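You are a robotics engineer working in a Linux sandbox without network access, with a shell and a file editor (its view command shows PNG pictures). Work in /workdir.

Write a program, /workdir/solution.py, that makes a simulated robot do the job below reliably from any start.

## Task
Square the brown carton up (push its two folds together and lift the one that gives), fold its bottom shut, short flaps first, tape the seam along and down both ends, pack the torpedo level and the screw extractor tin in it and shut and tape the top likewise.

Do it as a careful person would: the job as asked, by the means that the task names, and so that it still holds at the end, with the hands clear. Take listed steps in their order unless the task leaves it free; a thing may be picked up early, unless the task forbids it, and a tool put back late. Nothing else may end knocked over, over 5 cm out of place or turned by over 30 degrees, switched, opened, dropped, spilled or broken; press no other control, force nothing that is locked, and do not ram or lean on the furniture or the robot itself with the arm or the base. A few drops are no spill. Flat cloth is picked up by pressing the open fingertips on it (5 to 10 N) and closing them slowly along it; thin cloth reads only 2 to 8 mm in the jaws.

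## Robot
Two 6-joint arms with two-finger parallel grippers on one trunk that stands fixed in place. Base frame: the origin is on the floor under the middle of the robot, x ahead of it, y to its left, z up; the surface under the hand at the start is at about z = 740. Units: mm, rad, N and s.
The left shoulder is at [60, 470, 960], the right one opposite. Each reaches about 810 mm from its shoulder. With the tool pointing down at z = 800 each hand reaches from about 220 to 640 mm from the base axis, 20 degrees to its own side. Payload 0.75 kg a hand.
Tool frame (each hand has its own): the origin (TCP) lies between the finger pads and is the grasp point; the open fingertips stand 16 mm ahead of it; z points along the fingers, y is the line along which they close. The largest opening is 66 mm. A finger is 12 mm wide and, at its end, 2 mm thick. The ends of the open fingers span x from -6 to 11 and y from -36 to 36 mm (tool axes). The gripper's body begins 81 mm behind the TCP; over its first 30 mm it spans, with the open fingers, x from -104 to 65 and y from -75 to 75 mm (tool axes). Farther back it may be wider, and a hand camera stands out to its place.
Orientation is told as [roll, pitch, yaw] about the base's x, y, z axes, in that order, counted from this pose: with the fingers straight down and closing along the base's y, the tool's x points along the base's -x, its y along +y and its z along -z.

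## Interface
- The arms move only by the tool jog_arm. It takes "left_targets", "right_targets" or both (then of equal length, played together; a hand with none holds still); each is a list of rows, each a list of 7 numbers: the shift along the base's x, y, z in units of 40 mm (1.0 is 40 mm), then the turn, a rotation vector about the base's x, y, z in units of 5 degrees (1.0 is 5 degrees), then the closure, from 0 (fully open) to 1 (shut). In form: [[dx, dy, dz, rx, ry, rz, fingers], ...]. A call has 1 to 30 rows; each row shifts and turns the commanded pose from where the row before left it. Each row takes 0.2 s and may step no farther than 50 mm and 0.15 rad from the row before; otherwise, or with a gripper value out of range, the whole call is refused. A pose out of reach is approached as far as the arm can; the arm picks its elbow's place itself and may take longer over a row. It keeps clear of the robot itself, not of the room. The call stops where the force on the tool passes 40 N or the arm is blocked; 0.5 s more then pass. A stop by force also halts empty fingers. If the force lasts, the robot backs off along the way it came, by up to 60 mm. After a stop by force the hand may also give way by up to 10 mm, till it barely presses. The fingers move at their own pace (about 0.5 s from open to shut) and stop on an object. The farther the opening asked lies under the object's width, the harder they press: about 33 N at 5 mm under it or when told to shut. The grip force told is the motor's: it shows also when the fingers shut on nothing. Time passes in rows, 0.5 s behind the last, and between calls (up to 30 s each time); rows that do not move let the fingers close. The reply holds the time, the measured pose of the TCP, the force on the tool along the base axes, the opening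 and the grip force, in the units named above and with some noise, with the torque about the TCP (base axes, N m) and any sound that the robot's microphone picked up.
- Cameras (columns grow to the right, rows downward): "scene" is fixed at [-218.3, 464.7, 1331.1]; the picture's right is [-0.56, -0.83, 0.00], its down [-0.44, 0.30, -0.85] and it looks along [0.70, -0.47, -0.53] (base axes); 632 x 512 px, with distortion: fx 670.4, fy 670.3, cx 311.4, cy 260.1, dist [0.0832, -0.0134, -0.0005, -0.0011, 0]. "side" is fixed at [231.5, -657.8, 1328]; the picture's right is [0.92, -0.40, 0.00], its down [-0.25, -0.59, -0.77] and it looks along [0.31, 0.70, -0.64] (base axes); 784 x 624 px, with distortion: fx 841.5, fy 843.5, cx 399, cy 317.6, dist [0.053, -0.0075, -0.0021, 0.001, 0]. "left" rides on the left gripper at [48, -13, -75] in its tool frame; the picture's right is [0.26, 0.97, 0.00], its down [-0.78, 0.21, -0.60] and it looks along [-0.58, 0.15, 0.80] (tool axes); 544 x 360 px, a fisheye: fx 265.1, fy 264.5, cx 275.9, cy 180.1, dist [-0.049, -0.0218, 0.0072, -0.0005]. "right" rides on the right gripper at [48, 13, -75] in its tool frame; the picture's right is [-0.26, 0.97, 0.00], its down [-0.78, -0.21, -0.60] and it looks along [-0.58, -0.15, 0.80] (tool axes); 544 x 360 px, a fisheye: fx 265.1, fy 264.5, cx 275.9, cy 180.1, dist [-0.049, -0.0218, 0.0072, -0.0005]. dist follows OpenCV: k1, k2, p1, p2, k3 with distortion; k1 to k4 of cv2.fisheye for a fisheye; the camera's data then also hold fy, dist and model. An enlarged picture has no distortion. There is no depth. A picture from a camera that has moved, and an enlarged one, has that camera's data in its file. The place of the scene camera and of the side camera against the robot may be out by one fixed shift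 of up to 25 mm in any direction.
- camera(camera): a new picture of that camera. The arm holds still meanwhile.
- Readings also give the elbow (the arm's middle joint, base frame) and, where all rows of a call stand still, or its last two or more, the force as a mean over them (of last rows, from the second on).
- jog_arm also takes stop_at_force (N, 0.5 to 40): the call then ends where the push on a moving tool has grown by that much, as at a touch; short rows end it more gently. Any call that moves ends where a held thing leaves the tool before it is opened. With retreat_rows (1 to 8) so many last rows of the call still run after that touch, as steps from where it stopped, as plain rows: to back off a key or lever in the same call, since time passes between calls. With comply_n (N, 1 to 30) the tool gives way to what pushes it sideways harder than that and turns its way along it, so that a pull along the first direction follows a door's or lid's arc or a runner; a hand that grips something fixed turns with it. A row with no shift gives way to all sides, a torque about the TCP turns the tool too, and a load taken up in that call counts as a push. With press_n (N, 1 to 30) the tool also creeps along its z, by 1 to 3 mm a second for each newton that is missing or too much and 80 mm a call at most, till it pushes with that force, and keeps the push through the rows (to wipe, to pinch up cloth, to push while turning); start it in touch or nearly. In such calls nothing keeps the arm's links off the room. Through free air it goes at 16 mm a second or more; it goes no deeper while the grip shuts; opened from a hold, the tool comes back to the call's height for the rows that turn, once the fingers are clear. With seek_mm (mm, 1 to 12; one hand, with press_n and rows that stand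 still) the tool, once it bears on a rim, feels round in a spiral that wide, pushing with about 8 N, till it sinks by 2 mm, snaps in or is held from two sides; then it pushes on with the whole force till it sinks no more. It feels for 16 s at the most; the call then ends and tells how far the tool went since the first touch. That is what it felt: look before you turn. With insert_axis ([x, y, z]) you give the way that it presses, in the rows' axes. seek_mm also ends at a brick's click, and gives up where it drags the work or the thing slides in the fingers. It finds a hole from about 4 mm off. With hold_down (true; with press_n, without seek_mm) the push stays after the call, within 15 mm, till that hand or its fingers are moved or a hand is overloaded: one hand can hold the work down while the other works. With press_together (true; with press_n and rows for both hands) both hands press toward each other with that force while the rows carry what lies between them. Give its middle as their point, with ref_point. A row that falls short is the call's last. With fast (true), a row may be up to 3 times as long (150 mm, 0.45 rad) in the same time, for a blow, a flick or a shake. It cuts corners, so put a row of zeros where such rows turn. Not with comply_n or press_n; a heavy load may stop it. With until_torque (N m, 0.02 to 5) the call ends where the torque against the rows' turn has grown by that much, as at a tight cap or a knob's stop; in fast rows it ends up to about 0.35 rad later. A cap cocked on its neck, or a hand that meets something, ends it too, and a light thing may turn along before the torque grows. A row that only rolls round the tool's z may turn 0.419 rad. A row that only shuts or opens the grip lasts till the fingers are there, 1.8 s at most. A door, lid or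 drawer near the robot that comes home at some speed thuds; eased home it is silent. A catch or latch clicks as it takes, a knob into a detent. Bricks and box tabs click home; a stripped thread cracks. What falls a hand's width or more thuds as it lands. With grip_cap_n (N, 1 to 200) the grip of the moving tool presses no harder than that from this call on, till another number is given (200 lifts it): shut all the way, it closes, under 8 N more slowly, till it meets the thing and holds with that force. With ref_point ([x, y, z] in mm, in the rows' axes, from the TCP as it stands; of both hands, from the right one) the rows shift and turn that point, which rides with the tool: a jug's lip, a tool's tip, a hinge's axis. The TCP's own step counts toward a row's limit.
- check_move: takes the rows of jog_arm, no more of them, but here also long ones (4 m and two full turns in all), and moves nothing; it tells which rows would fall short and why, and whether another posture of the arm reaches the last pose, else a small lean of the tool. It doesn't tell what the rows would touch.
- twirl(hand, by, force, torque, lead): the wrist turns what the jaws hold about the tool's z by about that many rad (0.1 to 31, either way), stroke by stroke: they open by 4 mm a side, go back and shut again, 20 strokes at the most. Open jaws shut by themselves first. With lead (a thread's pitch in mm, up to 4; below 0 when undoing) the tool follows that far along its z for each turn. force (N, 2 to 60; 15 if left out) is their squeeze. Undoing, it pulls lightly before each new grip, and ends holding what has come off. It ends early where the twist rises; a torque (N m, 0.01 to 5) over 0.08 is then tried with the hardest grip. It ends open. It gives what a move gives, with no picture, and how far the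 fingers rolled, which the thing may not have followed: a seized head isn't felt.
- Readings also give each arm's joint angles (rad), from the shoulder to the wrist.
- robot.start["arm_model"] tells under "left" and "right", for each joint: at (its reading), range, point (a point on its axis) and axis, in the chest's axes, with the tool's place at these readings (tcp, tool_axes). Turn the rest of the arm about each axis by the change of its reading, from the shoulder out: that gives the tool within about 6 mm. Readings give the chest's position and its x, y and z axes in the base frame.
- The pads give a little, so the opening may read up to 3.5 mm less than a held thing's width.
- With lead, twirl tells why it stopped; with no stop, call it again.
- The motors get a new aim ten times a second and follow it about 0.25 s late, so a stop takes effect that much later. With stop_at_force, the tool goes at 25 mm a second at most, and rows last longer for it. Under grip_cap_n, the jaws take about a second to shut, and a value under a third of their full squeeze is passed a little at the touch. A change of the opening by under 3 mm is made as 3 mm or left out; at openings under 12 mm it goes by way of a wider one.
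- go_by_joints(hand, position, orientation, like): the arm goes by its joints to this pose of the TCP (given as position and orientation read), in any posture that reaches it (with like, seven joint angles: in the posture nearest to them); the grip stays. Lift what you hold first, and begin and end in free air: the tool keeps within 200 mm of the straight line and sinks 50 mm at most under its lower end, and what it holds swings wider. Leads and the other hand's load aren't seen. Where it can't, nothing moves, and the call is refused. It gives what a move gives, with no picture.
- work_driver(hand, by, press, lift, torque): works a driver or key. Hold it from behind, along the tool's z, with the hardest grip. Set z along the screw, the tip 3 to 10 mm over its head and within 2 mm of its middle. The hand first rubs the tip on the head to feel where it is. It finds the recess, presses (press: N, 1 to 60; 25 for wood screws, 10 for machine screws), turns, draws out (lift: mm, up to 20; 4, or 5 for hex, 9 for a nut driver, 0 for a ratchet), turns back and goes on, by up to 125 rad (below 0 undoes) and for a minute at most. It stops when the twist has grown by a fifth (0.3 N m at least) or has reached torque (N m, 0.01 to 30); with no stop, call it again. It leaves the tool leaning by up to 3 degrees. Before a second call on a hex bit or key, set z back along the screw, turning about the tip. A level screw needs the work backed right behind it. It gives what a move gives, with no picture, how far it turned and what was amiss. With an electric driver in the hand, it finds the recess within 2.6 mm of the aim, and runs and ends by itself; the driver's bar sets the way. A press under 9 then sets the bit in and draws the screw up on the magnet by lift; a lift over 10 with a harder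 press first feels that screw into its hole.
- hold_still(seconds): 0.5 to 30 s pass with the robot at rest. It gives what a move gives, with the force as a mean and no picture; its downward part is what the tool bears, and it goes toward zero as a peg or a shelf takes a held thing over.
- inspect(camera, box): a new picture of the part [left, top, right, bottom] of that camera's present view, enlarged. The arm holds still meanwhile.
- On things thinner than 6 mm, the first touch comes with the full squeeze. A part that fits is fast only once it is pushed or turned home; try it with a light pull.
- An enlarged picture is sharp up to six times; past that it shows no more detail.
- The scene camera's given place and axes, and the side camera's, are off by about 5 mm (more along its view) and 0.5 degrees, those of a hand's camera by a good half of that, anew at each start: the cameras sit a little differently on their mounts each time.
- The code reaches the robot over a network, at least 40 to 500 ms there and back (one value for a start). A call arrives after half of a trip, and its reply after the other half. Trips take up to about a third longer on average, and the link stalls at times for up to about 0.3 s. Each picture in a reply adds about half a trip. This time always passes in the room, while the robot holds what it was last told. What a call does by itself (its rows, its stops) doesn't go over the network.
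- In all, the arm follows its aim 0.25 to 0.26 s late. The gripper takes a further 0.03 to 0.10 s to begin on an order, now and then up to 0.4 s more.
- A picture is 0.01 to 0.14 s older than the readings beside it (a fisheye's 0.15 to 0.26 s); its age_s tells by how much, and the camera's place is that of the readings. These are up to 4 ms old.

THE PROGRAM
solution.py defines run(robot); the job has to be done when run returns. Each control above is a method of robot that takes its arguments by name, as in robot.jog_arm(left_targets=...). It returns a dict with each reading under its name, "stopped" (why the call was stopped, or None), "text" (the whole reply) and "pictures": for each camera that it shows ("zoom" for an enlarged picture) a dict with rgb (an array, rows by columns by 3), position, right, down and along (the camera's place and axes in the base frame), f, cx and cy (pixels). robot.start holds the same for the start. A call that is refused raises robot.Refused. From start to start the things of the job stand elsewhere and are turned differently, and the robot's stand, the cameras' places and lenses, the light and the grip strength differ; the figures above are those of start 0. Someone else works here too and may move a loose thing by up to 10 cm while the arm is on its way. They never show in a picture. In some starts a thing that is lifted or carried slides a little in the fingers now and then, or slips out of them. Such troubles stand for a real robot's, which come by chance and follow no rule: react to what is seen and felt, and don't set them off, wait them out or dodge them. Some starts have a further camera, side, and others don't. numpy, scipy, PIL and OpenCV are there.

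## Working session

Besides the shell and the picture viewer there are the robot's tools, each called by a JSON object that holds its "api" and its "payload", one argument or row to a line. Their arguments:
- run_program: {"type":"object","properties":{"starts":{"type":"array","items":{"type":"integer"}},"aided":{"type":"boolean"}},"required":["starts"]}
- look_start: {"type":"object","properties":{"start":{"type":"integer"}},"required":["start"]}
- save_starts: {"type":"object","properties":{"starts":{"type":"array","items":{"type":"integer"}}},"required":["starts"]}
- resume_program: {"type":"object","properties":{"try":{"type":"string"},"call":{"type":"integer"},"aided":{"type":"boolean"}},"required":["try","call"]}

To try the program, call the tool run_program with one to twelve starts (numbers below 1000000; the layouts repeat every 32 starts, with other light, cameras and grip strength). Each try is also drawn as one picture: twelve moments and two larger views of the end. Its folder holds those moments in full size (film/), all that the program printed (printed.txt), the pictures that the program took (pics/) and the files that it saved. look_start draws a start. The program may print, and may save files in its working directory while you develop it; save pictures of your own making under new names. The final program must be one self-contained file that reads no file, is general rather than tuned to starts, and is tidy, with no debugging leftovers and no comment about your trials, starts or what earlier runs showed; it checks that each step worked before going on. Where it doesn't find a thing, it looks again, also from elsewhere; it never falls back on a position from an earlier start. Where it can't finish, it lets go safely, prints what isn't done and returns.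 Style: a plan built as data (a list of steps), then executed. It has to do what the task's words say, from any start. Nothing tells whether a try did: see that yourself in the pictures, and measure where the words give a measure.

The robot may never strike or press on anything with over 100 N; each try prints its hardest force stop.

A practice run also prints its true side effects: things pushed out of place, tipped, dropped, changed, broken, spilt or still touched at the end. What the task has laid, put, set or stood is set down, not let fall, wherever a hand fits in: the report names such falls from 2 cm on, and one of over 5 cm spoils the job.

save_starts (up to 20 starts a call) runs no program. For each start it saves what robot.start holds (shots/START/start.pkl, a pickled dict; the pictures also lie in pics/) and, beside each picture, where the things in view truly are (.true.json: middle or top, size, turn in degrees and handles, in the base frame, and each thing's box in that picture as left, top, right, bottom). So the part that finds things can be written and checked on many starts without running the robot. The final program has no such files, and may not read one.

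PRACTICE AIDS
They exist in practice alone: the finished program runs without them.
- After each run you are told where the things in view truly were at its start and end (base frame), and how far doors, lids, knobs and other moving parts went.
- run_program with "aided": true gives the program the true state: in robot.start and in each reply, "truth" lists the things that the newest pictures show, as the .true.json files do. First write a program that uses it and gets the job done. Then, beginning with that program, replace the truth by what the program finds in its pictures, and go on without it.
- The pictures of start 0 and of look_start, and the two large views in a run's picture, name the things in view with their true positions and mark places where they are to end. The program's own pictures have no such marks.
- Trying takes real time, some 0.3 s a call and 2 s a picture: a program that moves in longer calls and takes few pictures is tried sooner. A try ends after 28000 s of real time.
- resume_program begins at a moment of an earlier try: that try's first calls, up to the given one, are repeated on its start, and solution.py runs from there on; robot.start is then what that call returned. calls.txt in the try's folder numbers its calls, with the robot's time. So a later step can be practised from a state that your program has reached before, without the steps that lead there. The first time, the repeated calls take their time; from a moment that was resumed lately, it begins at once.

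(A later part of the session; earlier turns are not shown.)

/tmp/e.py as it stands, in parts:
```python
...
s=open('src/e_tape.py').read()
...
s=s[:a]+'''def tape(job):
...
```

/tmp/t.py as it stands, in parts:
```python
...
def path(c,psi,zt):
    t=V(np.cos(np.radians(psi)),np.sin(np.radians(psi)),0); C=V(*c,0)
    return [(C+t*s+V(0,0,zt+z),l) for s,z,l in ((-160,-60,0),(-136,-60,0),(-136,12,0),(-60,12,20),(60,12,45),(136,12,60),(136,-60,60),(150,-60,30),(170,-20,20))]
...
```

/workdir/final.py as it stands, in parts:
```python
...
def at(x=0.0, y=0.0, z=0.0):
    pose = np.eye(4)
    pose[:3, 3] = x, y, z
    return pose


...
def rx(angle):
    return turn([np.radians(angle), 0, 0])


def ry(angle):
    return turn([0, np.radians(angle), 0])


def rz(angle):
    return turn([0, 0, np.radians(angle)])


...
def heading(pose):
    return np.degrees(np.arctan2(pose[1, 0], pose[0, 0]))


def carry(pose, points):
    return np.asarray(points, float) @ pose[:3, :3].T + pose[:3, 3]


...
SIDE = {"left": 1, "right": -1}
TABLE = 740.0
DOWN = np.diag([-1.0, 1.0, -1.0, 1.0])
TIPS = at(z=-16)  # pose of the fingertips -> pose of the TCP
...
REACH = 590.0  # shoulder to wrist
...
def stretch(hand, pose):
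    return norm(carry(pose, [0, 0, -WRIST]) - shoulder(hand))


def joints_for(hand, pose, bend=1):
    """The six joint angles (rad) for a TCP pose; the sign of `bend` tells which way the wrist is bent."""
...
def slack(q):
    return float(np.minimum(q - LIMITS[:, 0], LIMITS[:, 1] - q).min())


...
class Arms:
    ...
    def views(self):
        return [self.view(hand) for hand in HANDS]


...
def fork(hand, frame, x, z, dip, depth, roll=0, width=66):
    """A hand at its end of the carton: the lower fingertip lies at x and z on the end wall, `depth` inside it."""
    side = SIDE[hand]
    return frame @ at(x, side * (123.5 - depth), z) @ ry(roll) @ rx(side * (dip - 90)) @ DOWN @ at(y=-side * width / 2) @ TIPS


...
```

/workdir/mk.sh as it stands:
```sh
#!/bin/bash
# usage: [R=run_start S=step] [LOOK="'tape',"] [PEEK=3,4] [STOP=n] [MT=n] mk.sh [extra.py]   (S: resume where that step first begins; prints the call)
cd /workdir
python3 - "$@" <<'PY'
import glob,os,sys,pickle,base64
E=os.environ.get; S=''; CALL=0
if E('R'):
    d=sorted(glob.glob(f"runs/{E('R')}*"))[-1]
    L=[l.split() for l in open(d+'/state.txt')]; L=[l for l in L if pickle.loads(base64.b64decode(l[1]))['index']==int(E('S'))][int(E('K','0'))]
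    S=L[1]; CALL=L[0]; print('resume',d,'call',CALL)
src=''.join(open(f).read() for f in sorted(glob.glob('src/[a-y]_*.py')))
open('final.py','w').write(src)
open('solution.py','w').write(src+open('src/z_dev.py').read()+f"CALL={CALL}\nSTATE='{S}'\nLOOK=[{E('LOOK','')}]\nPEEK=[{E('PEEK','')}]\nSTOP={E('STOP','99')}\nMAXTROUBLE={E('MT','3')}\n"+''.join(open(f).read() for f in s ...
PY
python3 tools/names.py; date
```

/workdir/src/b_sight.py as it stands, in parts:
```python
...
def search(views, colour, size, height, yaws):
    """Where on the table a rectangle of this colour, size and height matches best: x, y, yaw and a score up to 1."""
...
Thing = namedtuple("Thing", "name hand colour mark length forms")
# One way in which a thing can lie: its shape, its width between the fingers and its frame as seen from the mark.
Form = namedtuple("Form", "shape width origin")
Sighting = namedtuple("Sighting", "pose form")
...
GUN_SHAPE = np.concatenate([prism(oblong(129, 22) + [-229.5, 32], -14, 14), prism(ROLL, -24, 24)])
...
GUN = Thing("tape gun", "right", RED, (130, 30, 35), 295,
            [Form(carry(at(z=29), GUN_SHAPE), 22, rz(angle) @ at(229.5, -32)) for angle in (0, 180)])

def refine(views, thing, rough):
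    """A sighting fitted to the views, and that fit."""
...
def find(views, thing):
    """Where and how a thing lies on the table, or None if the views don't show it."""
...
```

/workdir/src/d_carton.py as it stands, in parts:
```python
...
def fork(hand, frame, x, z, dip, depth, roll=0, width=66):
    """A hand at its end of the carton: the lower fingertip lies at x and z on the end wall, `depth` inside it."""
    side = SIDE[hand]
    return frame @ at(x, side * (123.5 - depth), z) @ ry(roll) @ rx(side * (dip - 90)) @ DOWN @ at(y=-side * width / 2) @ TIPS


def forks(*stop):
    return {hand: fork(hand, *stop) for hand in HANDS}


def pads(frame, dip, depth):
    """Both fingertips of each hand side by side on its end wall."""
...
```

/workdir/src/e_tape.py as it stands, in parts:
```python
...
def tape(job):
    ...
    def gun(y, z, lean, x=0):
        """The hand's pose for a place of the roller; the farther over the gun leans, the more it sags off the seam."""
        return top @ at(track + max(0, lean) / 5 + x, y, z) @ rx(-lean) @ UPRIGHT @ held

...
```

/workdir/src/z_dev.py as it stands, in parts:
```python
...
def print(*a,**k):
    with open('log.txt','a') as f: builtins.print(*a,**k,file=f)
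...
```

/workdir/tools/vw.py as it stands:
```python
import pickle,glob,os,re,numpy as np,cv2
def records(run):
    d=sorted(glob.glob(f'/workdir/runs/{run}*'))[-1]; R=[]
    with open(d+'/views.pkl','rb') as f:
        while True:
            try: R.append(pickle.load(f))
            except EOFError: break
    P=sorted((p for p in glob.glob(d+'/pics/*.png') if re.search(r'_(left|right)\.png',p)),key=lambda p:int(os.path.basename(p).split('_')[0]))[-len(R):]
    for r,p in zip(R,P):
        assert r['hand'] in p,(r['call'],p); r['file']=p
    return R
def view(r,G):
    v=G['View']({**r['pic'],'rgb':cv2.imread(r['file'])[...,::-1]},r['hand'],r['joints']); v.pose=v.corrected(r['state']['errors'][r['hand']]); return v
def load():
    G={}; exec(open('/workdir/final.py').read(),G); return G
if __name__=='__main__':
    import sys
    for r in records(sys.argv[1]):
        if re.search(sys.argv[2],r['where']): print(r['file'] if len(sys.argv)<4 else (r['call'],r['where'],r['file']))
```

View /workdir/runs/079_start0/film.png

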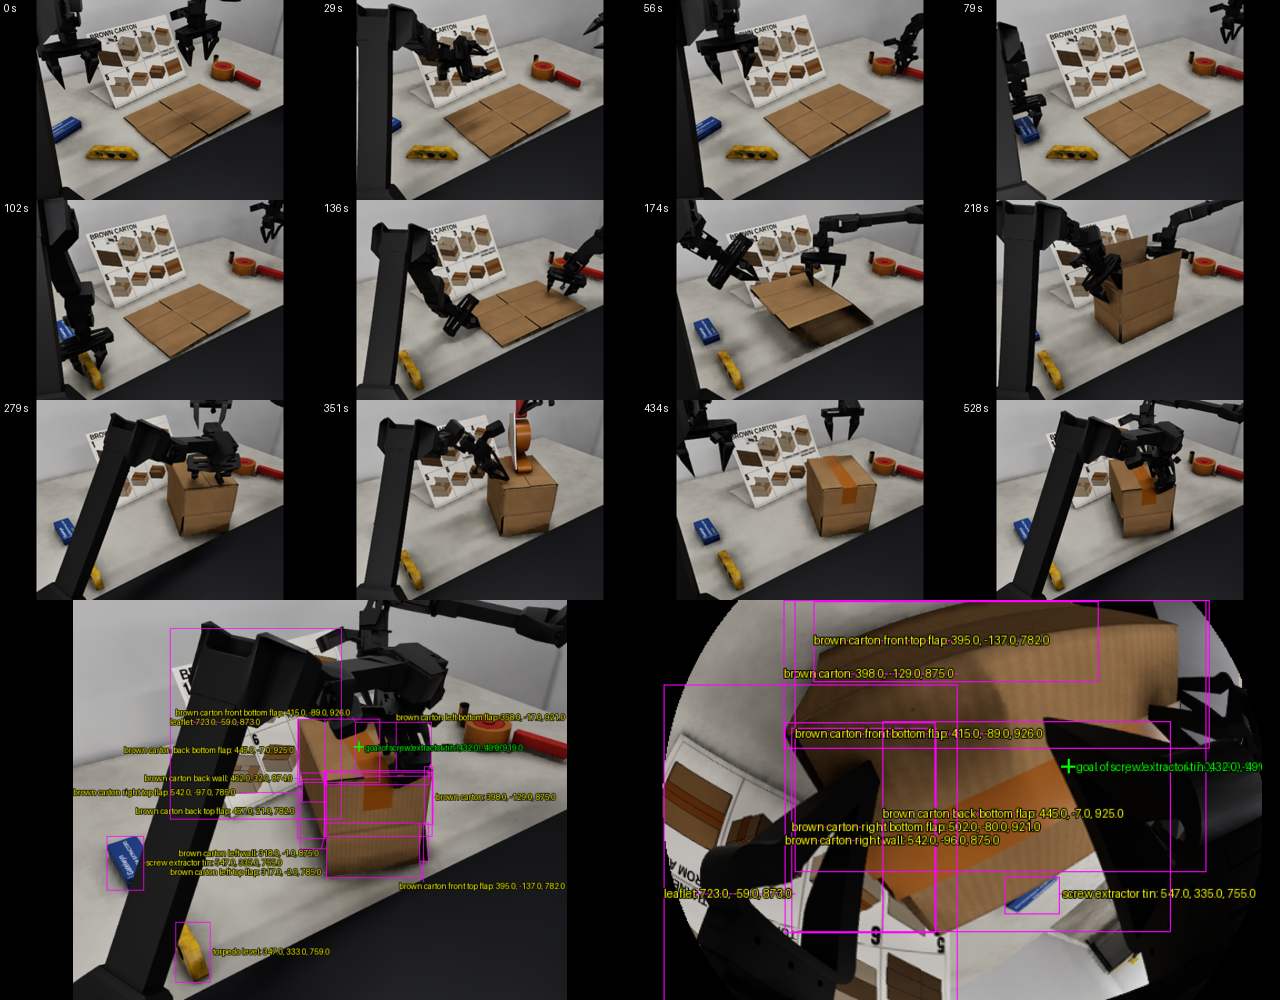

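```bash
cd /workdir && cat > /tmp/r.py <<'E'
exec(open('final.py').read())
def fork2(hand, frame, x, z, dip, depth, slew):
    side = SIDE[hand]
    return frame @ at(x, side * (123.5 - depth), z) @ rz(slew) @ rx(side * (dip - 90)) @ DOWN @ at(y=-side * 33) @ TIPS
for c in ((385,-115,60,183),(395,-100,68,183),(405,-90,70,183),(402,-115,60,100),(415,-105,66,100)):
    rim=at(c[0],c[1],740+c[3])@rz(c[2])
    print(c)
    for slew in (0,-20,-35,-50):
        print('  ',slew,[(round(stretch('right',p)),round(np.degrees(slack(joints_for('right',p)))),round(np.degrees(joints_for('right',p)[4]))) for p in (fork2('right',rim,0,80,66,-25,slew),fork2('right',rim,0,30,66,-14,slew),fork2('right',rim,0,-14,66,-12,slew),fork2('right',rim,0,56,75,-20,slew))], 'left',[round(stretch('left',fork('left',rim,0,z,66,-14))) for z in (80,-14)])
E
python3 /tmp/r.py; grep -hE "^STEP (9|11|12|19|21|22) |^  see (swivel|stands_at|long_flaps|taped)" runs/079_start{10,14,23}/log.txt | cut -c1-80
```

```text
(385, -115, 60, 183)
   0 [(617, 2, 123), (593, 15, 110), (578, 24, 101), (592, 17, 108)] left [571, 536]
   -20 [(601, 14, 112), (576, 28, 98), (561, 30, 90), (585, 25, 101)] left [571, 536]
   -35 [(587, 26, 100), (562, 34, 88), (546, 34, 81), (579, 30, 95)] left [571, 536]
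   -50 [(574, 35, 90), (548, 38, 80), (532, 37, 73), (573, 34, 90)] left [571, 536]
(395, -100, 68, 183)
   0 [(653, 1, 124), (629, 5, 120), (615, 9, 116), (625, 7, 118)] left [579, 544]
   -20 [(637, 8, 117), (612, 12, 113), (598, 16, 103), (618, 12, 114)] left [579, 544]
   -35 [(624, 14, 112), (599, 20, 102), (584, 22, 92), (612, 14, 110)] left [579, 544]
   -50 [(610, 14, 106), (584, 27, 90), (569, 27, 82), (606, 14, 106)] left [579, 544]
(405, -90, 70, 183)
   0 [(671, 2, 124), (647, 6, 120), (633, 8, 116), (642, 8, 118)] left [578, 543]
   -20 [(655, 8, 117), (631, 12, 113), (617, 9, 110), (635, 12, 113)] left [578, 543]
   -35 [(642, 14, 112), (617, 13, 108), (602, 13, 101), (629, 14, 110)] left [578, 543]
   -50 [(628, 14, 106), (603, 17, 99), (588, 21, 88), (624, 14, 106)] left [578, 543]
(402, -115, 60, 100)
   0 [(603, 12, 113), (585, 18, 100), (576, 17, 93), (578, 24, 95)] left [545, 523]
   -20 [(585, 23, 98), (567, 24, 88), (558, 22, 82), (571, 26, 89)] left [545, 523]
   -35 [(571, 28, 88), (552, 28, 79), (543, 25, 73), (565, 28, 83)] left [545, 523]
   -50 [(557, 32, 79), (538, 31, 70), (528, 29, 64), (559, 30, 78)] left [545, 523]
(415, -105, 66, 100)
   0 [(635, 8, 117), (617, 5, 113), (609, 1, 109), (608, 8, 111)] left [553, 532]
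   -20 [(618, 10, 110), (600, 11, 100), (591, 11, 92), (601, 13, 101)] left [553, 532]
   -35 [(604, 12, 103), (585, 18, 89), (576, 17, 82), (595, 17, 94)] left [553, 532]
   -50 [(590, 21, 89), (570, 23, 78), (562, 21, 72), (589, 20, 88)] left [553, 532]
  see swivel:2/stands_at:1 (408 -17 -1 2 12 89 -1 76) share 0.85 [0.84 0.86] n 2
  see stands_at:1 (382 -108 60 3 4 88 -3 81) share 0.76 [0.79 0.73] n 202
STEP 9 fold the bottom's long flaps t=248/355
  see long_flaps:13 (380 -105 60 1 2 88 -2 84) share 0.81 [0.66 0.95] n 197
  see long_flaps_down:1 (389 -106 62 0 91 90 91 90) share 0.70 [0.75 0.66] n 126
STEP 11 tape the bottom t=297/429
STEP 12 lay the tape gun down and check the bottom's tape t=376/606
  see taped:8 (390 -102 62 -2 91 90 91 90) share 0.87 [0.94 0.8 ] n 209
  see swivel:2/stands_at:1 (391 -104 62 -2 89 91 87 85) share 0.78 [0.85 0.7 ] n
  see stands_at:1 (385 -5 0 -1 88 82 93 83) share 0.81 [0.82 0.8 ] n 205
  see swivel:2/stands_at:1 (390 -6 2 2 0 87 1 77) share 0.83 [0.84 0.83] n 165
  see stands_at:1 (403 -115 60 2 -2 86 0 78) share 0.79 [0.79 0.79] n 150
STEP 19 fold the top's long flaps t=603/881
  see long_flaps:13 (401 -115 60 0 1 85 -1 75) share 0.82 [0.81 0.82] n 190
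  see long_flaps_down:1 (408 -107 63 5 89 90 88 90) share 0.67 [0.62 0.71] n 105
STEP 21 tape the top t=652/941
STEP 22 lay the tape gun down and check the top's tape t=732/1087
  see taped:8 (409 -107 64 1 89 90 89 90) share 0.79 [0.79 0.79] n 136
  see swivel:2/stands_at:1 (410 -22 0 1 11 87 -2 77) share 0.84 [0.87 0.81] n 20
  see stands_at:1 (382 -109 60 1 11 86 -2 79) share 0.73 [0.72 0.74] n 179
STEP 9 fold the bottom's long flaps t=226/350
  see long_flaps:13 (380 -109 61 1 3 85 -2 79) share 0.81 [0.7  0.91] n 193
  see long_flaps_down:1 (385 -104 65 0 91 90 91 90) share 0.86 [0.92 0.83] n 119
STEP 11 tape the bottom t=276/428
STEP 12 lay the tape gun down and check the bottom's tape t=351/614
  see taped:8 (389 -102 65 -1 89 91 90 90) share 0.85 [0.88 0.82] n 203
  see swivel:2/stands_at:1 (389 -105 66 -2 87 80 86 81) share 0.65 [0.66 0.65] n
  see stands_at:1 (393 -6 0 0 87 81 87 82) share 0.86 [0.87 0.85] n 196
  see swivel:2/stands_at:1 (392 -7 1 1 0 87 -1 76) share 0.82 [0.82 0.81] n 147
  see stands_at:1 (405 -114 61 0 0 87 -1 77) share 0.77 [0.79 0.76] n 136
STEP 19 fold the top's long flaps t=569/899
  see long_flaps:13 (403 -114 61 0 3 85 -2 75) share 0.79 [0.69 0.89] n 178
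  see long_flaps_down:1 (407 -107 63 3 86 91 90 90) share 0.78 [0.56 0.93] n 122
STEP 21 tape the top t=616/960
STEP 22 lay the tape gun down and check the top's tape t=693/1108
  see taped:8 (410 -107 63 0 89 91 89 90) share 0.80 [0.83 0.75] n 127
  see swivel:2/stands_at:1 (408 -17 1 2 0 93 -1 74) share 0.81 [0.78 0.83] n 203
  see stands_at:1 (382 -110 60 2 -1 88 -2 72) share 0.71 [0.71 0.71] n 193
STEP 9 fold the bottom's long flaps t=233/352
  see long_flaps:13 (381 -109 60 1 1 88 -2 72) share 0.75 [0.61 0.88] n 173
  see long_flaps_down:1 (382 -102 66 1 90 90 90 90) share 0.78 [0.88 0.71] n 96
STEP 11 tape the bottom t=283/428
STEP 12 lay the tape gun down and check the bottom's tape t=364/615
  see taped:8 (385 -101 66 1 89 90 90 90) share 0.82 [0.92 0.72] n 197
  see swivel:2/stands_at:1 (385 -103 65 0 88 92 87 82) share 0.66 [0.79 0.52] n 
  see stands_at:1 (389 -12 1 1 87 92 88 80) share 0.86 [0.85 0.86] n 197
  see swivel:2/stands_at:1 (392 -5 0 -1 -3 89 1 77) share 0.82 [0.81 0.82] n 155
  see stands_at:1 (404 -118 60 -2 3 87 -1 76) share 0.70 [0.75 0.66] n 135
STEP 19 fold the top's long flaps t=596/910
  see long_flaps:13 (403 -117 60 -2 -1 87 -1 74) share 0.82 [0.78 0.86] n 181
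  see long_flaps_down:1 (415 -113 65 -1 90 90 88 90) share 0.82 [0.68 0.94] n 10
STEP 21 tape the top t=648/980
STEP 22 lay the tape gun down and check the top's tape t=730/1127
  see taped:8 (415 -112 65 -2 90 90 89 90) share 0.81 [0.87 0.71] n 129
  see swivel:2/stands_at:1 (413 -113 64 0 86 91 92 82) share 0.62 [0.6  0.64] n 
  see stands_at:1 (413 -113 64 0 88 91 92 82) share 0.61 [0.58 0.63] n 121
STEP 19 fold the top's long flaps t=800/1196
  see long_flaps:13 (415 -112 65 -2 89 94 89 80) share 0.86 [0.85 0.87] n 156
  see long_flaps_down:1 (417 -113 65 -3 91 93 78 86) share 0.75 [0.61 0.88] n 12
STEP 21 tape the top t=836/1240
STEP 22 lay the tape gun down and check the top's tape t=918/1387
  see taped:8 (415 -112 65 -2 89 82 88 85) share 0.76 [0.76 0.76] n 137
```

```bash
cd /workdir && cat tools/fake.py; grep -h WARN runs/079_start{10,14,19,23,24}/log.txt | sed -E 's/^m ([a-z_:0-9\/]*) .*WARN/\1/' | sed -E "s/'\(.*\)'/../" | awk '{k=$1" "$2" "$3; v=$4+0; n[k]++; if(v>m[k])m[k]=v} END{for(k in n) print k,n[k],m[k]}' | sort
```

```text
"""kinematic dry run on the 32 layouts: python3 tools/fake.py layout [grep]"""
import sys, pickle, builtins, os, warnings; warnings.simplefilter('ignore')
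os.chdir('/tmp'); exec(open('/workdir/solution.py').read())
OUT=[]
def print(*a,**k): OUT.append(' '.join(map(str,a)))
class Fake:
    class Refused(Exception): pass
    def __init__(s,start):
        s.start=pickle.load(open(f'/workdir/shots/{start}/start.pkl','rb')); s.r={k:v for k,v in s.start.items() if k!='pictures'}
        a=Arms(s); s.P={h:a.pose(h) for h in HANDS}; s.Q={h:[] for h in HANDS}
    def jog_arm(s,**kw):
        for h in HANDS:
            for row in kw.get(h+'_targets',[]):
                P=turn(np.radians(np.array(row[3:6])*5))@s.P[h]; P[:3,3]=place(s.P[h])+np.array(row[:3])*40; s.P[h]=P
                q=joints_for(h,P,1); s.Q[h].append([*np.degrees(q),stretch(h,P)]); w=66*(1-row[6])
                f=sys._getframe(); 
                while f and f.f_code.co_name!='take': f=f.f_back
                t=f.f_locals['thing'] if f else JOB.load[h] and JOB.load[h].thing
                if t and t.hand==h: w=max(w,t.forms[0].width)
                s.r={**s.r,h+'_position':place(P).copy(),h+'_orientation':Rotation.from_matrix((P@DOWN)[:3,:3]).as_euler('xyz'),h+'_joint angles':np.insert(q,2,0),h+'_width':w}
        s.r['time_s']+=0.2*len(kw.get('left_targets',kw.get('right_targets')))+0.7; s.r['text']='time_s\nheard: rip, snap' if JOB.load['right'] else 'time_s'; s.r['stopped']=None
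        return s.r
    def camera(s,camera): return {'pictures':{camera:s.start['pictures'][camera]},'text':'','stopped':None}
if sys.argv[1]=='smoke':
    # every line runs with real vision calls on meaningless pictures
    _f=_fit; _fd=_find; LAY=pickle.load(open('/tmp/lay.pkl','rb'))[1]; STATE=''; MAXTROUBLE=999; TRIES=1
    def _fit(views,shape,guess,*a,**k): f=_f(views,shape,guess,*a,**{**k,'reaches':(3,)}); return Fit(np.array(guess,float),0.9,f.shares*0+0.9,99)
    def search(*a): return 370,-200,0,1
    def _find(views,thing): return JOB.things.get(thing.name) or Sighting(LAY.get(thing.name,LAY['gun']),thing.forms[0])
    def mount_error(v): return np.zeros(3)
    JOB=Dev(Fake(1)); JOB.aided=True; FRICTION=FRICTION*0; STIFFNESS=STIFFNESS*1e6
    for i,st in enumerate(PLAN):
        st=traced(i,st)
        try: st.do(JOB,*st.arguments); st.worked(JOB,*st.arguments)
        except Trouble as e: let_go(JOB)
    builtins.print('\n'.join(l for l in OUT if 'TROUBLE' in l or 'FAILED' in l or 'STEP 2' in l)); sys.exit()
FRICTION=FRICTION*0; STIFFNESS=STIFFNESS*1e6
class Dry(Dev):
    def dump(s): pass
    def view(s,h): return None
    def outside(s): pass
    def see_carton(s,v): return True
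    def spot(s,t): return True
def refine(v,t,r): return r,Fit(np.zeros(3),1,[1],99)
def gun_in_hand(job): return on_handle(50)
PACKED=set()
def packed(job,thing,side):
    job.look(lambda: {"left": over_floor(job, side, 60, 240, 0, 6), "right": fork("right", job.carton, 0, 215, 35, -90)}); return False
for n in sys.argv[1].split(','):
    L=pickle.load(open('/tmp/lay.pkl','rb'))[int(n)]; OUT.clear()
    JOB=job=Dry(Fake(int(n))); C=L['carton']; job.carton=C
    job.things={T.name:Sighting(L.get(T.name if T is not GUN else 'gun',at(C[0,3]+190,C[1,3]-450,TABLE)@rz(heading(C))),T.forms[0]) for T in (LEVEL,TIN,GUN)}
    job.swing({h:lookout(h,*LOOKOUTS[h][-1]) for h in HANDS})
    for i,st in enumerate(PLAN[1:int(os.environ.get('STOP',99))],1):
        try:
            st.do(job,*st.arguments); ok=True if st.worked.__name__ in ('packed',) else st.worked(job,*st.arguments)
        except Trouble as e: ok=str(e)
        o='%s %2d %-12s %s t=%3d'%(n,i,st.do.__name__[:12],ok,job.reply['time_s'])
        for h in HANDS:
            Q=np.array(job.robot.r.Q[h]); job.robot.r.Q[h]=[]
            o+=' | '+h[0]+(' '.join('%4d..%-4d'%(Q[:,i].min(),Q[:,i].max()) for i in (2,3,4,5,6)) if len(Q) else ' '*54)
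        if len(sys.argv)<3 or ok is not True and not ok is np.True_: builtins.print(o)
        for l in OUT:
            if 'WARN' in l: builtins.print('      ',n,l.split()[1],l[l.index('WARN'):])
        OUT.clear()
let_go:14 {'left beyond': 4 23
let_go:14 {'right beyond': 1 17
let_go:19 {'left beyond': 2 5
long_flaps:30 {'right beyond': 5 9
stands_at:1 {'right beyond': 11 15
swivel:2/stands_at:1 {'right beyond': 6 15
swivel:5 {'right beyond': 5 25
swivel:6/clamp:1 {'right beyond': 1 3
tape:25 {'right beyond': 3 6
taped:5 {'right beyond': 5 6
```

```bash
cd /workdir && python3 - <<'E'
import sys; sys.path.insert(0,'tools'); from sub import sub
sub('d_carton.py','''    """A hand at its end of the carton: the lower fingertip lies at x and z on the end wall, `depth` inside it."""
    side = SIDE[hand]
    return frame @ at(x, side * (123.5 - depth), z) @ ry(roll) @ rx(side * (dip - 90)) @ DOWN @ at(y=-side * width / 2) @ TIPS
''','''    """A hand at its end of the carton: the lower fingertip lies at x and z on the end wall, `depth` inside it.

    The wrist slews toward the robot as far as the arm's reach needs it."""
    side = SIDE[hand]
    for slew in range(0, 61, 4):
        pose = frame @ at(x, side * (123.5 - depth), z) @ rz(side * slew) @ ry(roll) @ rx(side * (dip - 90)) @ DOWN @ at(y=-side * width / 2) @ TIPS
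        if stretch(hand, pose) < REACH - 8:
            break
    return pose
''')
sub('e_tape.py','max(0, lean) / 5 + x','max(0, lean) / 4 + x')
E
./mk.sh; python3 tools/fake.py 1 | cut -c1-170
python3 - <<'E'
import pickle
for r in ('077_start3','077_start27'):
    f=open(f'/workdir/runs/{r}/views.pkl','rb'); V=[]
    import sys,types
    while 1:
        try: V.append(pickle.load(f))
        except EOFError: break
    print(r,[ (v['call'],v['T'].get('tape gun')) for v in V if v['T'].get('tape gun')][-1], [v['T'].get('tape gun') for v in V if v['T'].get('tape gun')][0])
E
```

```text
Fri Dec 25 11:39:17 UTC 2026
1  1 shift_gun    True t= 16 | l  78..86      0..0      81..83     30..49    480..504  | r  92..124     0..0      33..84    -28..34    332..460 
1  2 park         True t= 32 | l  74..85      0..0      53..80     -6..25    484..516  | r                                                      
1  3 park         True t= 51 | l  73..94      0..0      52..73      7..27    453..518  | r                                                      
1  4 slide_flat   True t= 63 | l  80..96      0..0      72..85      9..23    447..498  | r  86..107     0..0      42..78    -23..42    404..481 
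1  5 square       True t=102 | l  96..112     4..83     33..82    -34..20    385..446  | r  56..137   -86..59     10..83    -24..149   272..558 
1  6 stand        True t=120 | l 105..116    65..122    51..87    -70..38    367..413  | r 110..128    59..116    71..91    -76..37    313..393 
1  7 short_flaps  True t=136 | l  76..115    19..113    45..82    -61..52    373..510  | r  83..118    10..108    48..85    -62..56    358..489 
1  8 swivel       True t=165 | l  37..87    -18..21     47..102  -179..176   475..589  | r  43..93     15..25     55..100   -30..31    455..581 
       1 swivel:13 WARN {'left beyond': 13, 'left limit': '(72 45 34 -17 101 -180)', 'left jump': '(72 35 66 -18 63 138)(71 50 22 -16 110 -174)'}
1  9 long_flaps   True t=192 | l  56..110   -76..-17    34..76     51..130   391..560  | r  37..104    24..39     83..116  -115..5     416..589 
       1 long_flaps:30 WARN {'right beyond': 7}
1 10 fetch_gun    True t=209 | l                                                       | r  39..125    39..95     21..114  -101..84    330..587 
1 11 tape         True t=280 | l  48..96    -35..51     51..85    -90..61    447..573  | r  53..121   -68..64     24..82    -48..84    344..566 
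077_start3 (391, {'name': 'red tape gun', 'centre': [627.0, -726.0, 789.0], 'size': [307.0, 125.0, 58.0], 'yaw': 14.0, 'tilt': 90, 'foot_top_z': [676.0, 903.0], 'handles': [[536.0, -748.0, 772.0]]}) {'name': 'red tape gun', 'centre': [468.0, -425.0, 769.0], 'size': [307.0, 125.0, 58.0], 'yaw': -16.0, 'tilt': 0, 'foot_top_z': [740.0, 798.0], 'handles': [[374.0, -416.0, 769.0]]}
077_start27 (367, {'name': 'red tape gun', 'centre': [498.0, -632.0, 767.0], 'size': [307.0, 125.0, 58.0], 'yaw': 95.0, 'tilt': 176, 'foot_top_z': [727.0, 808.0], 'handles': [[490.0, -726.0, 761.0]]}) {'name': 'red tape gun', 'centre': [464.0, -513.0, 769.0], 'size': [307.0, 125.0, 58.0], 'yaw': 5.0, 'tilt': 0, 'foot_top_z': [740.0, 798.0], 'handles': [[372.0, -538.0, 769.0]]}Traceback (most recent call last):
  File "/workdir/tools/fake.py", line 56, in <module>
    st.do(job,*st.arguments); ok=True if st.worked.__name__ in ('packed',) else st.worked(job,*st.arguments)
                                                                                ~~~~~~~~~^^^^^^^^^^^^^^^^^^^
  File "<string>", line 1337, in taped
  File "<string>", line 1542, in tape_shows
  File "<string>", line 1322, in tape_shows
  File "<string>", line 1319, in colours
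AttributeError: 'NoneType' object has no attribute 'pixels'
```

```bash
cd /workdir && python3 - <<'E'
import sys; sys.path.insert(0,'tools'); from sub import sub
sub('d_carton.py','rz(side * slew) @ ry(roll)','rz(-slew) @ ry(roll)')
sub('d_carton.py','The wrist slews toward the robot as far as the arm\'s reach needs it.','At the turned carton the wrist slews back toward the shoulder as far as the arm\'s reach needs it.')
E
sed -i 's/^PACKED=set()/def tape_shows(*a): return np.ones(3,bool)/' tools/fake.py; ./mk.sh; python3 tools/fake.py 1 x | cut -c1-170; ls tools; cat tools/ears.py; nproc
```

```text
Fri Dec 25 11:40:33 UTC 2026
       1 long_flaps:30 WARN {'right beyond': 7}
ctx.sh
ears.py
fake.py
kin.py
lay.py
mont.py
names.py
sub.py
tapecheck.py
tl.sh
tl2.sh
tx.py
u.py
v.py
vw.py
import sys; sys.path.insert(0,'/workdir/tools')
from vw import *
G=load(); globals().update({k:G[k] for k in ('at','carry','rz','Job','placed_carton','fit','BROWN','heading','place','TABLE','SHUT')})
def unrolled(views,rim):
    out=[]
    for v in views:
        s=1 if v.hand=='left' else -1
        t,x=np.meshgrid(np.arange(-130,105,1.0),np.arange(-90,91,1.0),indexing='ij')
        P=np.stack([x,s*np.minimum(123.7+t,123.7),6-np.maximum(t,0)],-1)
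        px=v.pixels(carry(rim,P)); im=np.stack([v.sample(v.rgb[...,c],px,0) for c in range(3)],-1)
        im=np.ascontiguousarray(np.clip(im*230,0,255).astype(np.uint8)[...,::-1])
        for k in range(0,101,20): cv2.line(im,(0,130+k),(12,130+k),(0,255,255),1)
        out.append(im)
    return np.hstack(out)
if __name__=='__main__':
    ims=[]
    for run in sys.argv[1:]:
        R=[r for r in records(run) if 'taped' in r['where']]
        for a,b in zip(R[::2],R[1::2]):
            V=[view(a,G),view(b,G)]; S=a['state']; c=S['carton']
            f=fit(V,lambda v:placed_carton(S['height'],*v),[*place(c)[:2],heading(c),0,*SHUT],[20,20,6,3,3,3,3,3],BROWN,inner=0.3)
            im=unrolled(V,at(*f.values[:2],TABLE+S['height'])@rz(f.values[2]))
            cv2.putText(im,'%s %d %.2f'%(run,S['index'],f.share),(15,12),0,0.45,(0,255,255),1); ims.append(im)
    n=min(4,len(ims)); ims+=[0*ims[0]]*(-len(ims)%n)
    M=np.vstack([np.hstack(ims[i:i+n]) for i in range(0,len(ims),n)])
    cv2.imwrite('/tmp/m.png',cv2.resize(M,None,fx=1.6,fy=1.6) if n<3 else M)
2Traceback (most recent call last):
  File "/workdir/tools/fake.py", line 56, in <module>
    st.do(job,*st.arguments); ok=True if st.worked.__name__ in ('packed',) else st.worked(job,*st.arguments)
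                                                                                ~~~~~~~~~^^^^^^^^^^^^^^^^^^^
  File "<string>", line 1338, in taped
AttributeError: 'NoneType' object has no attribute 'hand'
```

```bash
cd /workdir && sed -i 's/    def view(s,h): return None/    def view(s,h): return type("V",(),{"hand":h})/' tools/fake.py; python3 tools/fake.py 1 x | cut -c1-170; cat tools/vw.py
python3 - <<'E'
import sys; sys.path.insert(0,'tools'); from sub import sub
sub('b_sight.py','''# One way in which a thing can lie: its shape, its width between the fingers and its frame as seen from the mark.
Form = namedtuple("Form", "shape width origin")''','''# One way in which a thing can lie: its shape, its width between the fingers, its frame as seen from the mark
# and by how much it has rolled out of its proper position.
Form = namedtuple("Form", "shape width origin roll", defaults=(0,))''')
sub('b_sight.py','''            [Form(carry(at(z=29), GUN_SHAPE), 22, rz(angle) @ at(229.5, -32)) for angle in (0, 180)])''',
'''            [Form(carry(at(0, 32, z) @ rx(roll) @ at(0, -32), GUN_SHAPE), width, rz(angle) @ at(229.5, -32), roll)
             for roll, z, width in ((0, 29, 22), (90, 32, 28), (180, 24, 22)) for angle in (0, 180)])''')
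E
./mk.sh
cat > tools/gunfind.py <<'E'
import sys,glob; sys.path.insert(0,'/workdir/tools')
from vw import *
G=load(); globals().update({k:G[k] for k in ('at','rz','GUN','search','refine','Sighting','TABLE','heading','place','find')})
for run in sys.argv[1:]:
    R=[r for r in records(run) if r['hand']=='right' and any(k in r['where'] for k in ('gun','take')) and 'in_hand' not in r['where'] and 'pack' not in r['where'] and 'park' not in r['where']]
    for r in R[-int(os.environ.get('N',99)):]:
        v=view(r,G); x,y,yaw,score=search([v],GUN.colour,GUN.mark[:2],GUN.mark[2],range(-90,90,6)); t=r['T'].get('tape gun')
        F=[refine([v],GUN,Sighting(at(x,y,TABLE)@rz(yaw)@f.origin,f))[1] for f in GUN.forms]; s=find([v],GUN)
        print(run,r['call'],r['where'][-8:],'%.2f'%score,' '.join('%.2f/%2d'%(f.share,f.count) for f in F),'->',s and (s.form.roll,round(heading(s.pose))),t and (t['tilt'],t['yaw']))
E
python3 tools/gunfind.py 077_start27 077_start3 079_start10 2>&1 | cut -c1-170
```

```text
       1 long_flaps:30 WARN {'right beyond': 7}
import pickle,glob,os,re,numpy as np,cv2
def records(run):
    d=sorted(glob.glob(f'/workdir/runs/{run}*'))[-1]; R=[]
    with open(d+'/views.pkl','rb') as f:
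        while True:
            try: R.append(pickle.load(f))
            except EOFError: break
    P=sorted((p for p in glob.glob(d+'/pics/*.png') if re.search(r'_(left|right)\.png',p)),key=lambda p:int(os.path.basename(p).split('_')[0]))[-len(R):]
    for r,p in zip(R,P):
        assert r['hand'] in p,(r['call'],p); r['file']=p
    return R
def view(r,G):
    v=G['View']({**r['pic'],'rgb':cv2.imread(r['file'])[...,::-1]},r['hand'],r['joints']); v.pose=v.corrected(r['state']['errors'][r['hand']]); return v
def load():
    G={}; exec(open('/workdir/final.py').read(),G); return G
if __name__=='__main__':
    import sys
    for r in records(sys.argv[1]):
        if re.search(sys.argv[2],r['where']): print(r['file'] if len(sys.argv)<4 else (r['call'],r['where'],r['file']))
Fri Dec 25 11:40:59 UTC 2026
077_start27 24 /take:12 0.51 0.74/60 0.96/25 0.21/16 0.33/ 9 0.22/22 1.00/26 -> (0, 4) (0, 5.0)
077_start27 28 /take:18 0.51 0.85/50 1.00/24 0.05/ 4 0.21/ 5 0.30/28 1.00/24 -> (0, 4) (0, 5.0)
077_start27 36 n_lies:1 0.49 0.76/58 0.96/25 0.21/16 0.56/15 0.24/24 1.00/26 -> (0, 11) (0, 12.0)
077_start27 170 /take:12 0.72 0.77/67 0.49/33 0.17/11 0.32/18 0.38/35 0.50/34 -> (0, 12) (0, 12.0)
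077_start27 172 /take:18 0.58 0.68/53 0.67/32 0.41/34 0.61/34 0.41/41 0.58/39 -> (0, 12) (0, 12.0)
077_start27 256 /take:12 0.35 0.08/ 7 0.05/ 3 0.04/ 4 0.07/ 4 0.07/ 5 0.13/ 4 -> None (176, 95.0)
077_start27 259 /take:12 0.42 0.42/16 0.21/20 0.29/12 0.26/22 0.52/16 0.52/55 -> (180, 92) (176, 95.0)
077_start27 282 /take:12 0.33 0.16/14 0.94/15 0.14/ 9 0.44/ 7 0.16/15 1.00/16 -> (180, 93) (176, 95.0)
077_start27 285 /take:12 0.40 0.46/16 0.18/17 0.28/11 0.25/21 0.52/15 0.50/53 -> (180, 92) (176, 95.0)
077_start27 287 /take:12 0.29 0.14/12 0.93/13 0.13/ 8 0.43/ 6 0.16/13 0.93/13 -> None (176, 95.0)
077_start27 290 /take:12 0.42 0.43/15 0.16/15 0.32/13 0.26/22 0.50/15 0.55/58 -> (180, 92) (176, 95.0)
077_start27 292 /take:12 0.38 0.00/ 0 0.22/13 0.00/ 0 0.20/11 0.00/ 0 0.07/ 5 -> None (176, 95.0)
077_start27 294 /take:12 0.60 0.42/25 0.29/25 0.33/20 0.22/25 0.41/30 0.36/49 -> (180, -88) (176, 95.0)
077_start27 296 /take:12 0.36 0.20/16 0.94/17 0.08/ 6 0.37/ 7 0.14/13 1.00/18 -> (180, 93) (176, 95.0)
077_start27 298 /take:12 0.42 1.00/17 0.19/15 0.38/ 6 0.20/14 0.94/17 0.44/37 -> (180, 92) (176, 95.0)
077_start27 331 /take:12 0.42 0.23/18 0.95/20 0.09/ 7 0.29/ 6 0.20/18 0.95/21 -> (180, 94) (176, 95.0)
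077_start27 333 /take:12 0.41 1.00/17 0.20/15 0.62/10 0.21/15 0.94/17 0.43/36 -> (180, 92) (176, 95.0)
077_start27 335 /take:12 0.40 0.23/19 1.00/20 0.09/ 7 0.35/ 7 0.17/17 1.00/20 -> (0, 94) (176, 95.0)
077_start27 337 /take:12 0.41 0.94/16 0.19/15 0.65/11 0.18/14 1.00/17 0.40/34 -> (0, -87) (176, 95.0)
077_start27 361 /take:12 0.41 0.24/19 0.95/20 0.09/ 7 0.32/ 7 0.22/20 0.95/21 -> (180, 94) (176, 95.0)
077_start27 363 /take:12 0.40 1.00/17 0.19/15 0.65/11 0.20/14 1.00/17 0.41/37 -> (180, 92) (176, 95.0)
077_start27 365 /take:12 0.41 0.23/19 1.00/20 0.09/ 7 0.38/ 8 0.17/18 0.95/20 -> (0, 94) (176, 95.0)
077_start27 367 /take:12 0.41 0.94/16 0.19/15 0.65/11 0.17/13 0.94/17 0.41/35 -> (180, 92) (176, 95.0)
077_start3 24 /take:12 0.48 0.72/56 1.00/24 0.21/16 0.54/13 0.23/22 1.00/24 -> (0, -17) (0, -16.0)
077_start3 26 /take:18 0.49 0.75/44 0.88/21 0.18/13 0.46/11 0.28/29 1.00/24 -> (0, -17) (0, -16.0)
077_start3 34 n_lies:1 0.50 0.68/51 1.00/26 0.18/14 0.54/14 0.25/25 1.00/26 -> (0, 12) (0, 13.0)
077_start3 172 /take:12 0.73 0.72/64 0.49/33 0.16/11 0.19/11 0.37/35 0.49/34 -> (0, 13) (0, 13.0)
077_start3 174 /take:18 0.59 0.63/64 0.48/32 0.41/34 0.43/24 0.40/41 0.58/39 -> (0, 13) (0, 13.0)
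077_start3 236 /take:12 0.53 0.28/ 8 0.42/14 0.52/16 0.52/16 0.47/15 0.42/14 -> (90, -9) (90, 14.0)
077_start3 239 /take:12 0.69 0.14/12 0.25/31 0.19/20 0.10/11 0.15/17 0.14/17 -> None (90, 14.0)
077_start3 241 /take:12 0.55 0.11/12 0.20/16 0.28/16 0.22/19 0.23/21 0.16/16 -> None None
077_start3 243 /take:12 0.81 0.30/37 0.20/23 0.66/84 0.28/29 0.27/35 0.19/22 -> (90, 14) (90, 14.0)
077_start3 245 /take:12 0.78 0.35/42 0.20/24 0.62/86 0.22/25 0.19/23 0.19/22 -> (90, 13) (90, 14.0)
077_start3 247 /take:12 0.53 0.65/22 0.38/18 0.58/21 0.55/21 0.69/24 0.37/16 -> (180, -18) None
077_start3 279 /take:12 0.79 0.17/16 0.24/23 0.41/35 0.32/27 0.31/30 0.29/23 -> (90, 12) (90, 14.0)
077_start3 282 /take:12 0.68 0.10/11 0.23/29 0.22/32 0.12/13 0.16/23 0.14/17 -> None (90, 14.0)
077_start3 284 /take:12 0.58 0.09/11 0.20/16 0.33/35 0.20/19 0.24/21 0.16/16 -> None None
077_start3 286 /take:12 0.81 0.31/38 0.21/24 0.65/82 0.26/27 0.26/34 0.18/21 -> (90, 14) (90, 14.0)
077_start3 288 /take:12 0.79 0.33/41 0.20/24 0.66/91 0.23/27 0.37/46 0.19/23 -> (90, 13) (90, 14.0)
077_start3 290 /take:12 0.54 0.66/25 0.56/22 0.51/19 0.57/20 0.58/22 0.40/17 -> (0, -23) None
077_start3 292 /take:12 0.79 0.26/23 0.18/18 0.42/35 0.32/27 0.27/26 0.32/26 -> (90, 12) (90, 14.0)
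077_start3 295 /take:12 0.68 0.09/12 0.23/29 0.35/51 0.12/13 0.18/26 0.14/17 -> None (90, 14.0)
077_start3 297 /take:12 0.48 0.09/10 0.19/15 0.24/37 0.18/17 0.25/17 0.15/15 -> None None
077_start3 299 /take:12 0.81 0.30/38 0.18/22 0.65/83 0.28/29 0.27/35 0.19/24 -> (90, 14) (90, 14.0)
077_start3 301 /take:12 0.79 0.36/43 0.21/25 0.65/90 0.25/29 0.35/43 0.19/22 -> (90, 13) (90, 14.0)
077_start3 303 /take:12 0.53 0.70/26 0.54/20 0.56/22 0.42/18 0.66/25 0.44/15 -> (0, -22) None
077_start3 305 /take:12 0.79 0.16/17 0.27/27 0.43/37 0.35/30 0.31/30 0.33/27 -> (90, 12) (90, 14.0)
077_start3 308 /take:12 0.68 0.11/12 0.22/27 0.40/49 0.11/12 0.29/36 0.13/15 -> (90, -21) (90, 14.0)
077_start3 310 /take:12 0.54 0.11/12 0.20/16 0.30/17 0.21/21 0.26/23 0.16/16 -> None None
077_start3 312 /take:12 0.81 0.31/39 0.19/24 0.67/84 0.28/29 0.27/35 0.19/22 -> (90, 13) (90, 14.0)
077_start3 314 /take:12 0.79 0.34/43 0.20/24 0.65/89 0.24/27 0.37/45 0.18/22 -> (90, 13) (90, 14.0)
077_start3 316 /take:12 0.53 0.64/25 0.36/20 0.61/23 0.47/18 0.69/22 0.37/19 -> (0, -23) None
077_start3 318 /take:12 0.79 0.19/17 0.33/28 0.44/37 0.34/30 0.32/27 0.39/27 -> (90, 12) (90, 14.0)
077_start3 321 /take:12 0.68 0.12/12 0.22/28 0.34/29 0.13/14 0.16/23 0.13/16 -> None (90, 14.0)
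077_start3 323 /take:12 0.54 0.08/10 0.20/16 0.27/23 0.19/17 0.28/24 0.16/16 -> None None
077_start3 325 /take:12 0.80 0.31/39 0.18/21 0.66/85 0.29/30 0.27/36 0.19/24 -> (90, 14) (90, 14.0)
077_start3 327 /take:12 0.79 0.31/37 0.20/24 0.63/86 0.25/29 0.19/23 0.18/22 -> (90, 14) (90, 14.0)
077_start3 329 /take:12 0.54 0.70/23 0.42/20 0.56/20 0.63/22 0.62/21 0.44/19 -> (0, -22) None
077_start3 351 /take:12 0.79 0.13/13 0.27/25 0.59/48 0.51/42 0.32/30 0.43/32 -> (90, 12) (90, 14.0)
077_start3 354 /take:12 0.67 0.46/57 0.28/19 0.59/67 0.62/32 0.27/34 0.25/21 -> (90, 13) (90, 14.0)
077_start3 356 /take:12 0.76 0.26/22 0.21/14 0.59/102 0.34/20 0.25/26 0.30/12 -> (90, 13) (90, 14.0)
077_start3 359 /take:12 0.68 0.09/11 0.24/30 0.24/37 0.09/10 0.16/23 0.14/17 -> None (90, 14.0)
077_start3 361 /take:12 0.57 0.09/11 0.20/16 0.46/77 0.21/17 0.25/22 0.16/16 -> (90, -36) None
077_start3 363 /take:12 0.80 0.31/38 0.20/23 0.66/85 0.28/29 0.27/35 0.19/22 -> (90, 14) (90, 14.0)
077_start3 365 /take:12 0.79 0.33/42 0.21/25 0.64/87 0.24/28 0.36/44 0.18/22 -> (90, 13) (90, 14.0)
077_start3 367 /take:12 0.54 0.75/24 0.36/18 0.54/20 0.59/22 0.66/21 0.40/18 -> (0, -21) None
077_start3 369 /take:12 0.79 0.16/15 0.29/28 0.46/40 0.35/30 0.30/29 0.33/27 -> (90, 12) (90, 14.0)
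077_start3 372 /take:12 0.68 0.13/14 0.25/31 0.41/57 0.14/15 0.14/20 0.15/18 -> (90, -21) (90, 14.0)
077_start3 374 /take:12 0.55 0.09/11 0.20/16 0.26/22 0.20/19 0.25/22 0.16/16 -> None None
077_start3 376 /take:12 0.80 0.31/38 0.20/23 0.66/84 0.28/29 0.27/35 0.18/21 -> (90, 13) (90, 14.0)
077_start3 378 /take:12 0.79 0.33/41 0.21/25 0.62/85 0.24/28 0.17/21 0.19/22 -> (90, 13) (90, 14.0)
077_start3 380 /take:12 0.53 0.64/21 0.42/20 0.54/21 0.56/20 0.75/24 0.41/18 -> (180, -18) None
077_start3 382 /take:12 0.79 0.17/15 0.28/27 0.44/40 0.35/30 0.29/29 0.35/28 -> (90, 12) (90, 14.0)
077_start3 385 /take:12 0.68 0.12/15 0.22/28 0.30/26 0.10/11 0.16/23 0.14/17 -> None (90, 14.0)
077_start3 387 /take:12 0.51 0.11/11 0.20/16 0.26/37 0.19/16 0.24/21 0.16/16 -> None None
077_start3 389 /take:12 0.79 0.31/38 0.19/23 0.63/80 0.30/30 0.27/35 0.18/21 -> (90, 14) (90, 14.0)
077_start3 391 /take:12 0.79 0.33/41 0.21/25 0.64/89 0.23/26 0.37/45 0.19/23 -> (90, 13) (90, 14.0)
077_start3 393 /take:12 0.53 0.67/24 0.62/21 0.53/19 0.59/19 0.62/24 0.49/17 -> (0, -23) None
079_start10 24 /take:12 0.51 0.56/44 0.92/24 0.21/16 0.35/ 9 0.25/25 1.00/26 -> (0, 5) (0, 5.0)
079_start10 27 /take:18 0.54 0.66/42 0.96/23 0.05/ 5 0.21/ 5 0.27/28 0.78/32 -> (0, 4) (0, 5.0)
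079_start10 35 n_lies:1 0.53 0.58/47 0.93/26 0.25/20 0.52/15 0.26/27 1.00/28 -> (0, 11) (0, 11.0)
079_start10 161 /take:12 0.73 0.65/60 0.51/33 0.17/12 0.28/19 0.39/35 0.52/34 -> (0, 11) (0, 11.0)
079_start10 164 /take:18 0.58 0.67/50 0.68/30 0.34/21 0.53/17 0.23/19 0.50/20 -> (0, 11) (0, 11.0)
079_start10 225 n_down:2 0.73 0.63/60 0.53/33 0.29/20 0.28/18 0.38/35 0.52/31 -> (0, 12) (0, 12.0)
079_start10 362 /take:12 0.72 0.64/62 0.52/33 0.20/14 0.13/ 9 0.38/35 0.47/34 -> (0, 12) (0, 12.0)
079_start10 364 /take:18 0.60 0.67/50 0.67/30 0.32/18 0.55/18 0.24/19 0.46/19 -> (0, 12) (0, 12.0)
079_start10 425 n_down:2 0.72 0.63/64 0.60/50 0.30/23 0.22/12 0.44/53 0.56/48 -> (0, 12) (0, 12.0)
079_start10 436 /take:12 0.55 0.69/68 0.98/44 0.18/15 0.55/16 0.34/41 0.98/44 -> (0, 12) (0, 12.0)
079_start10 439 /take:18 0.55 0.67/43 0.96/25 0.24/19 0.58/15 0.21/22 0.65/17 -> (0, 11) (0, 12.0)
079_start10 447 n_lies:1 0.55 0.60/59 0.93/41 0.17/14 0.36/10 0.34/39 1.00/44 -> (0, 5) (0, 5.0)
```

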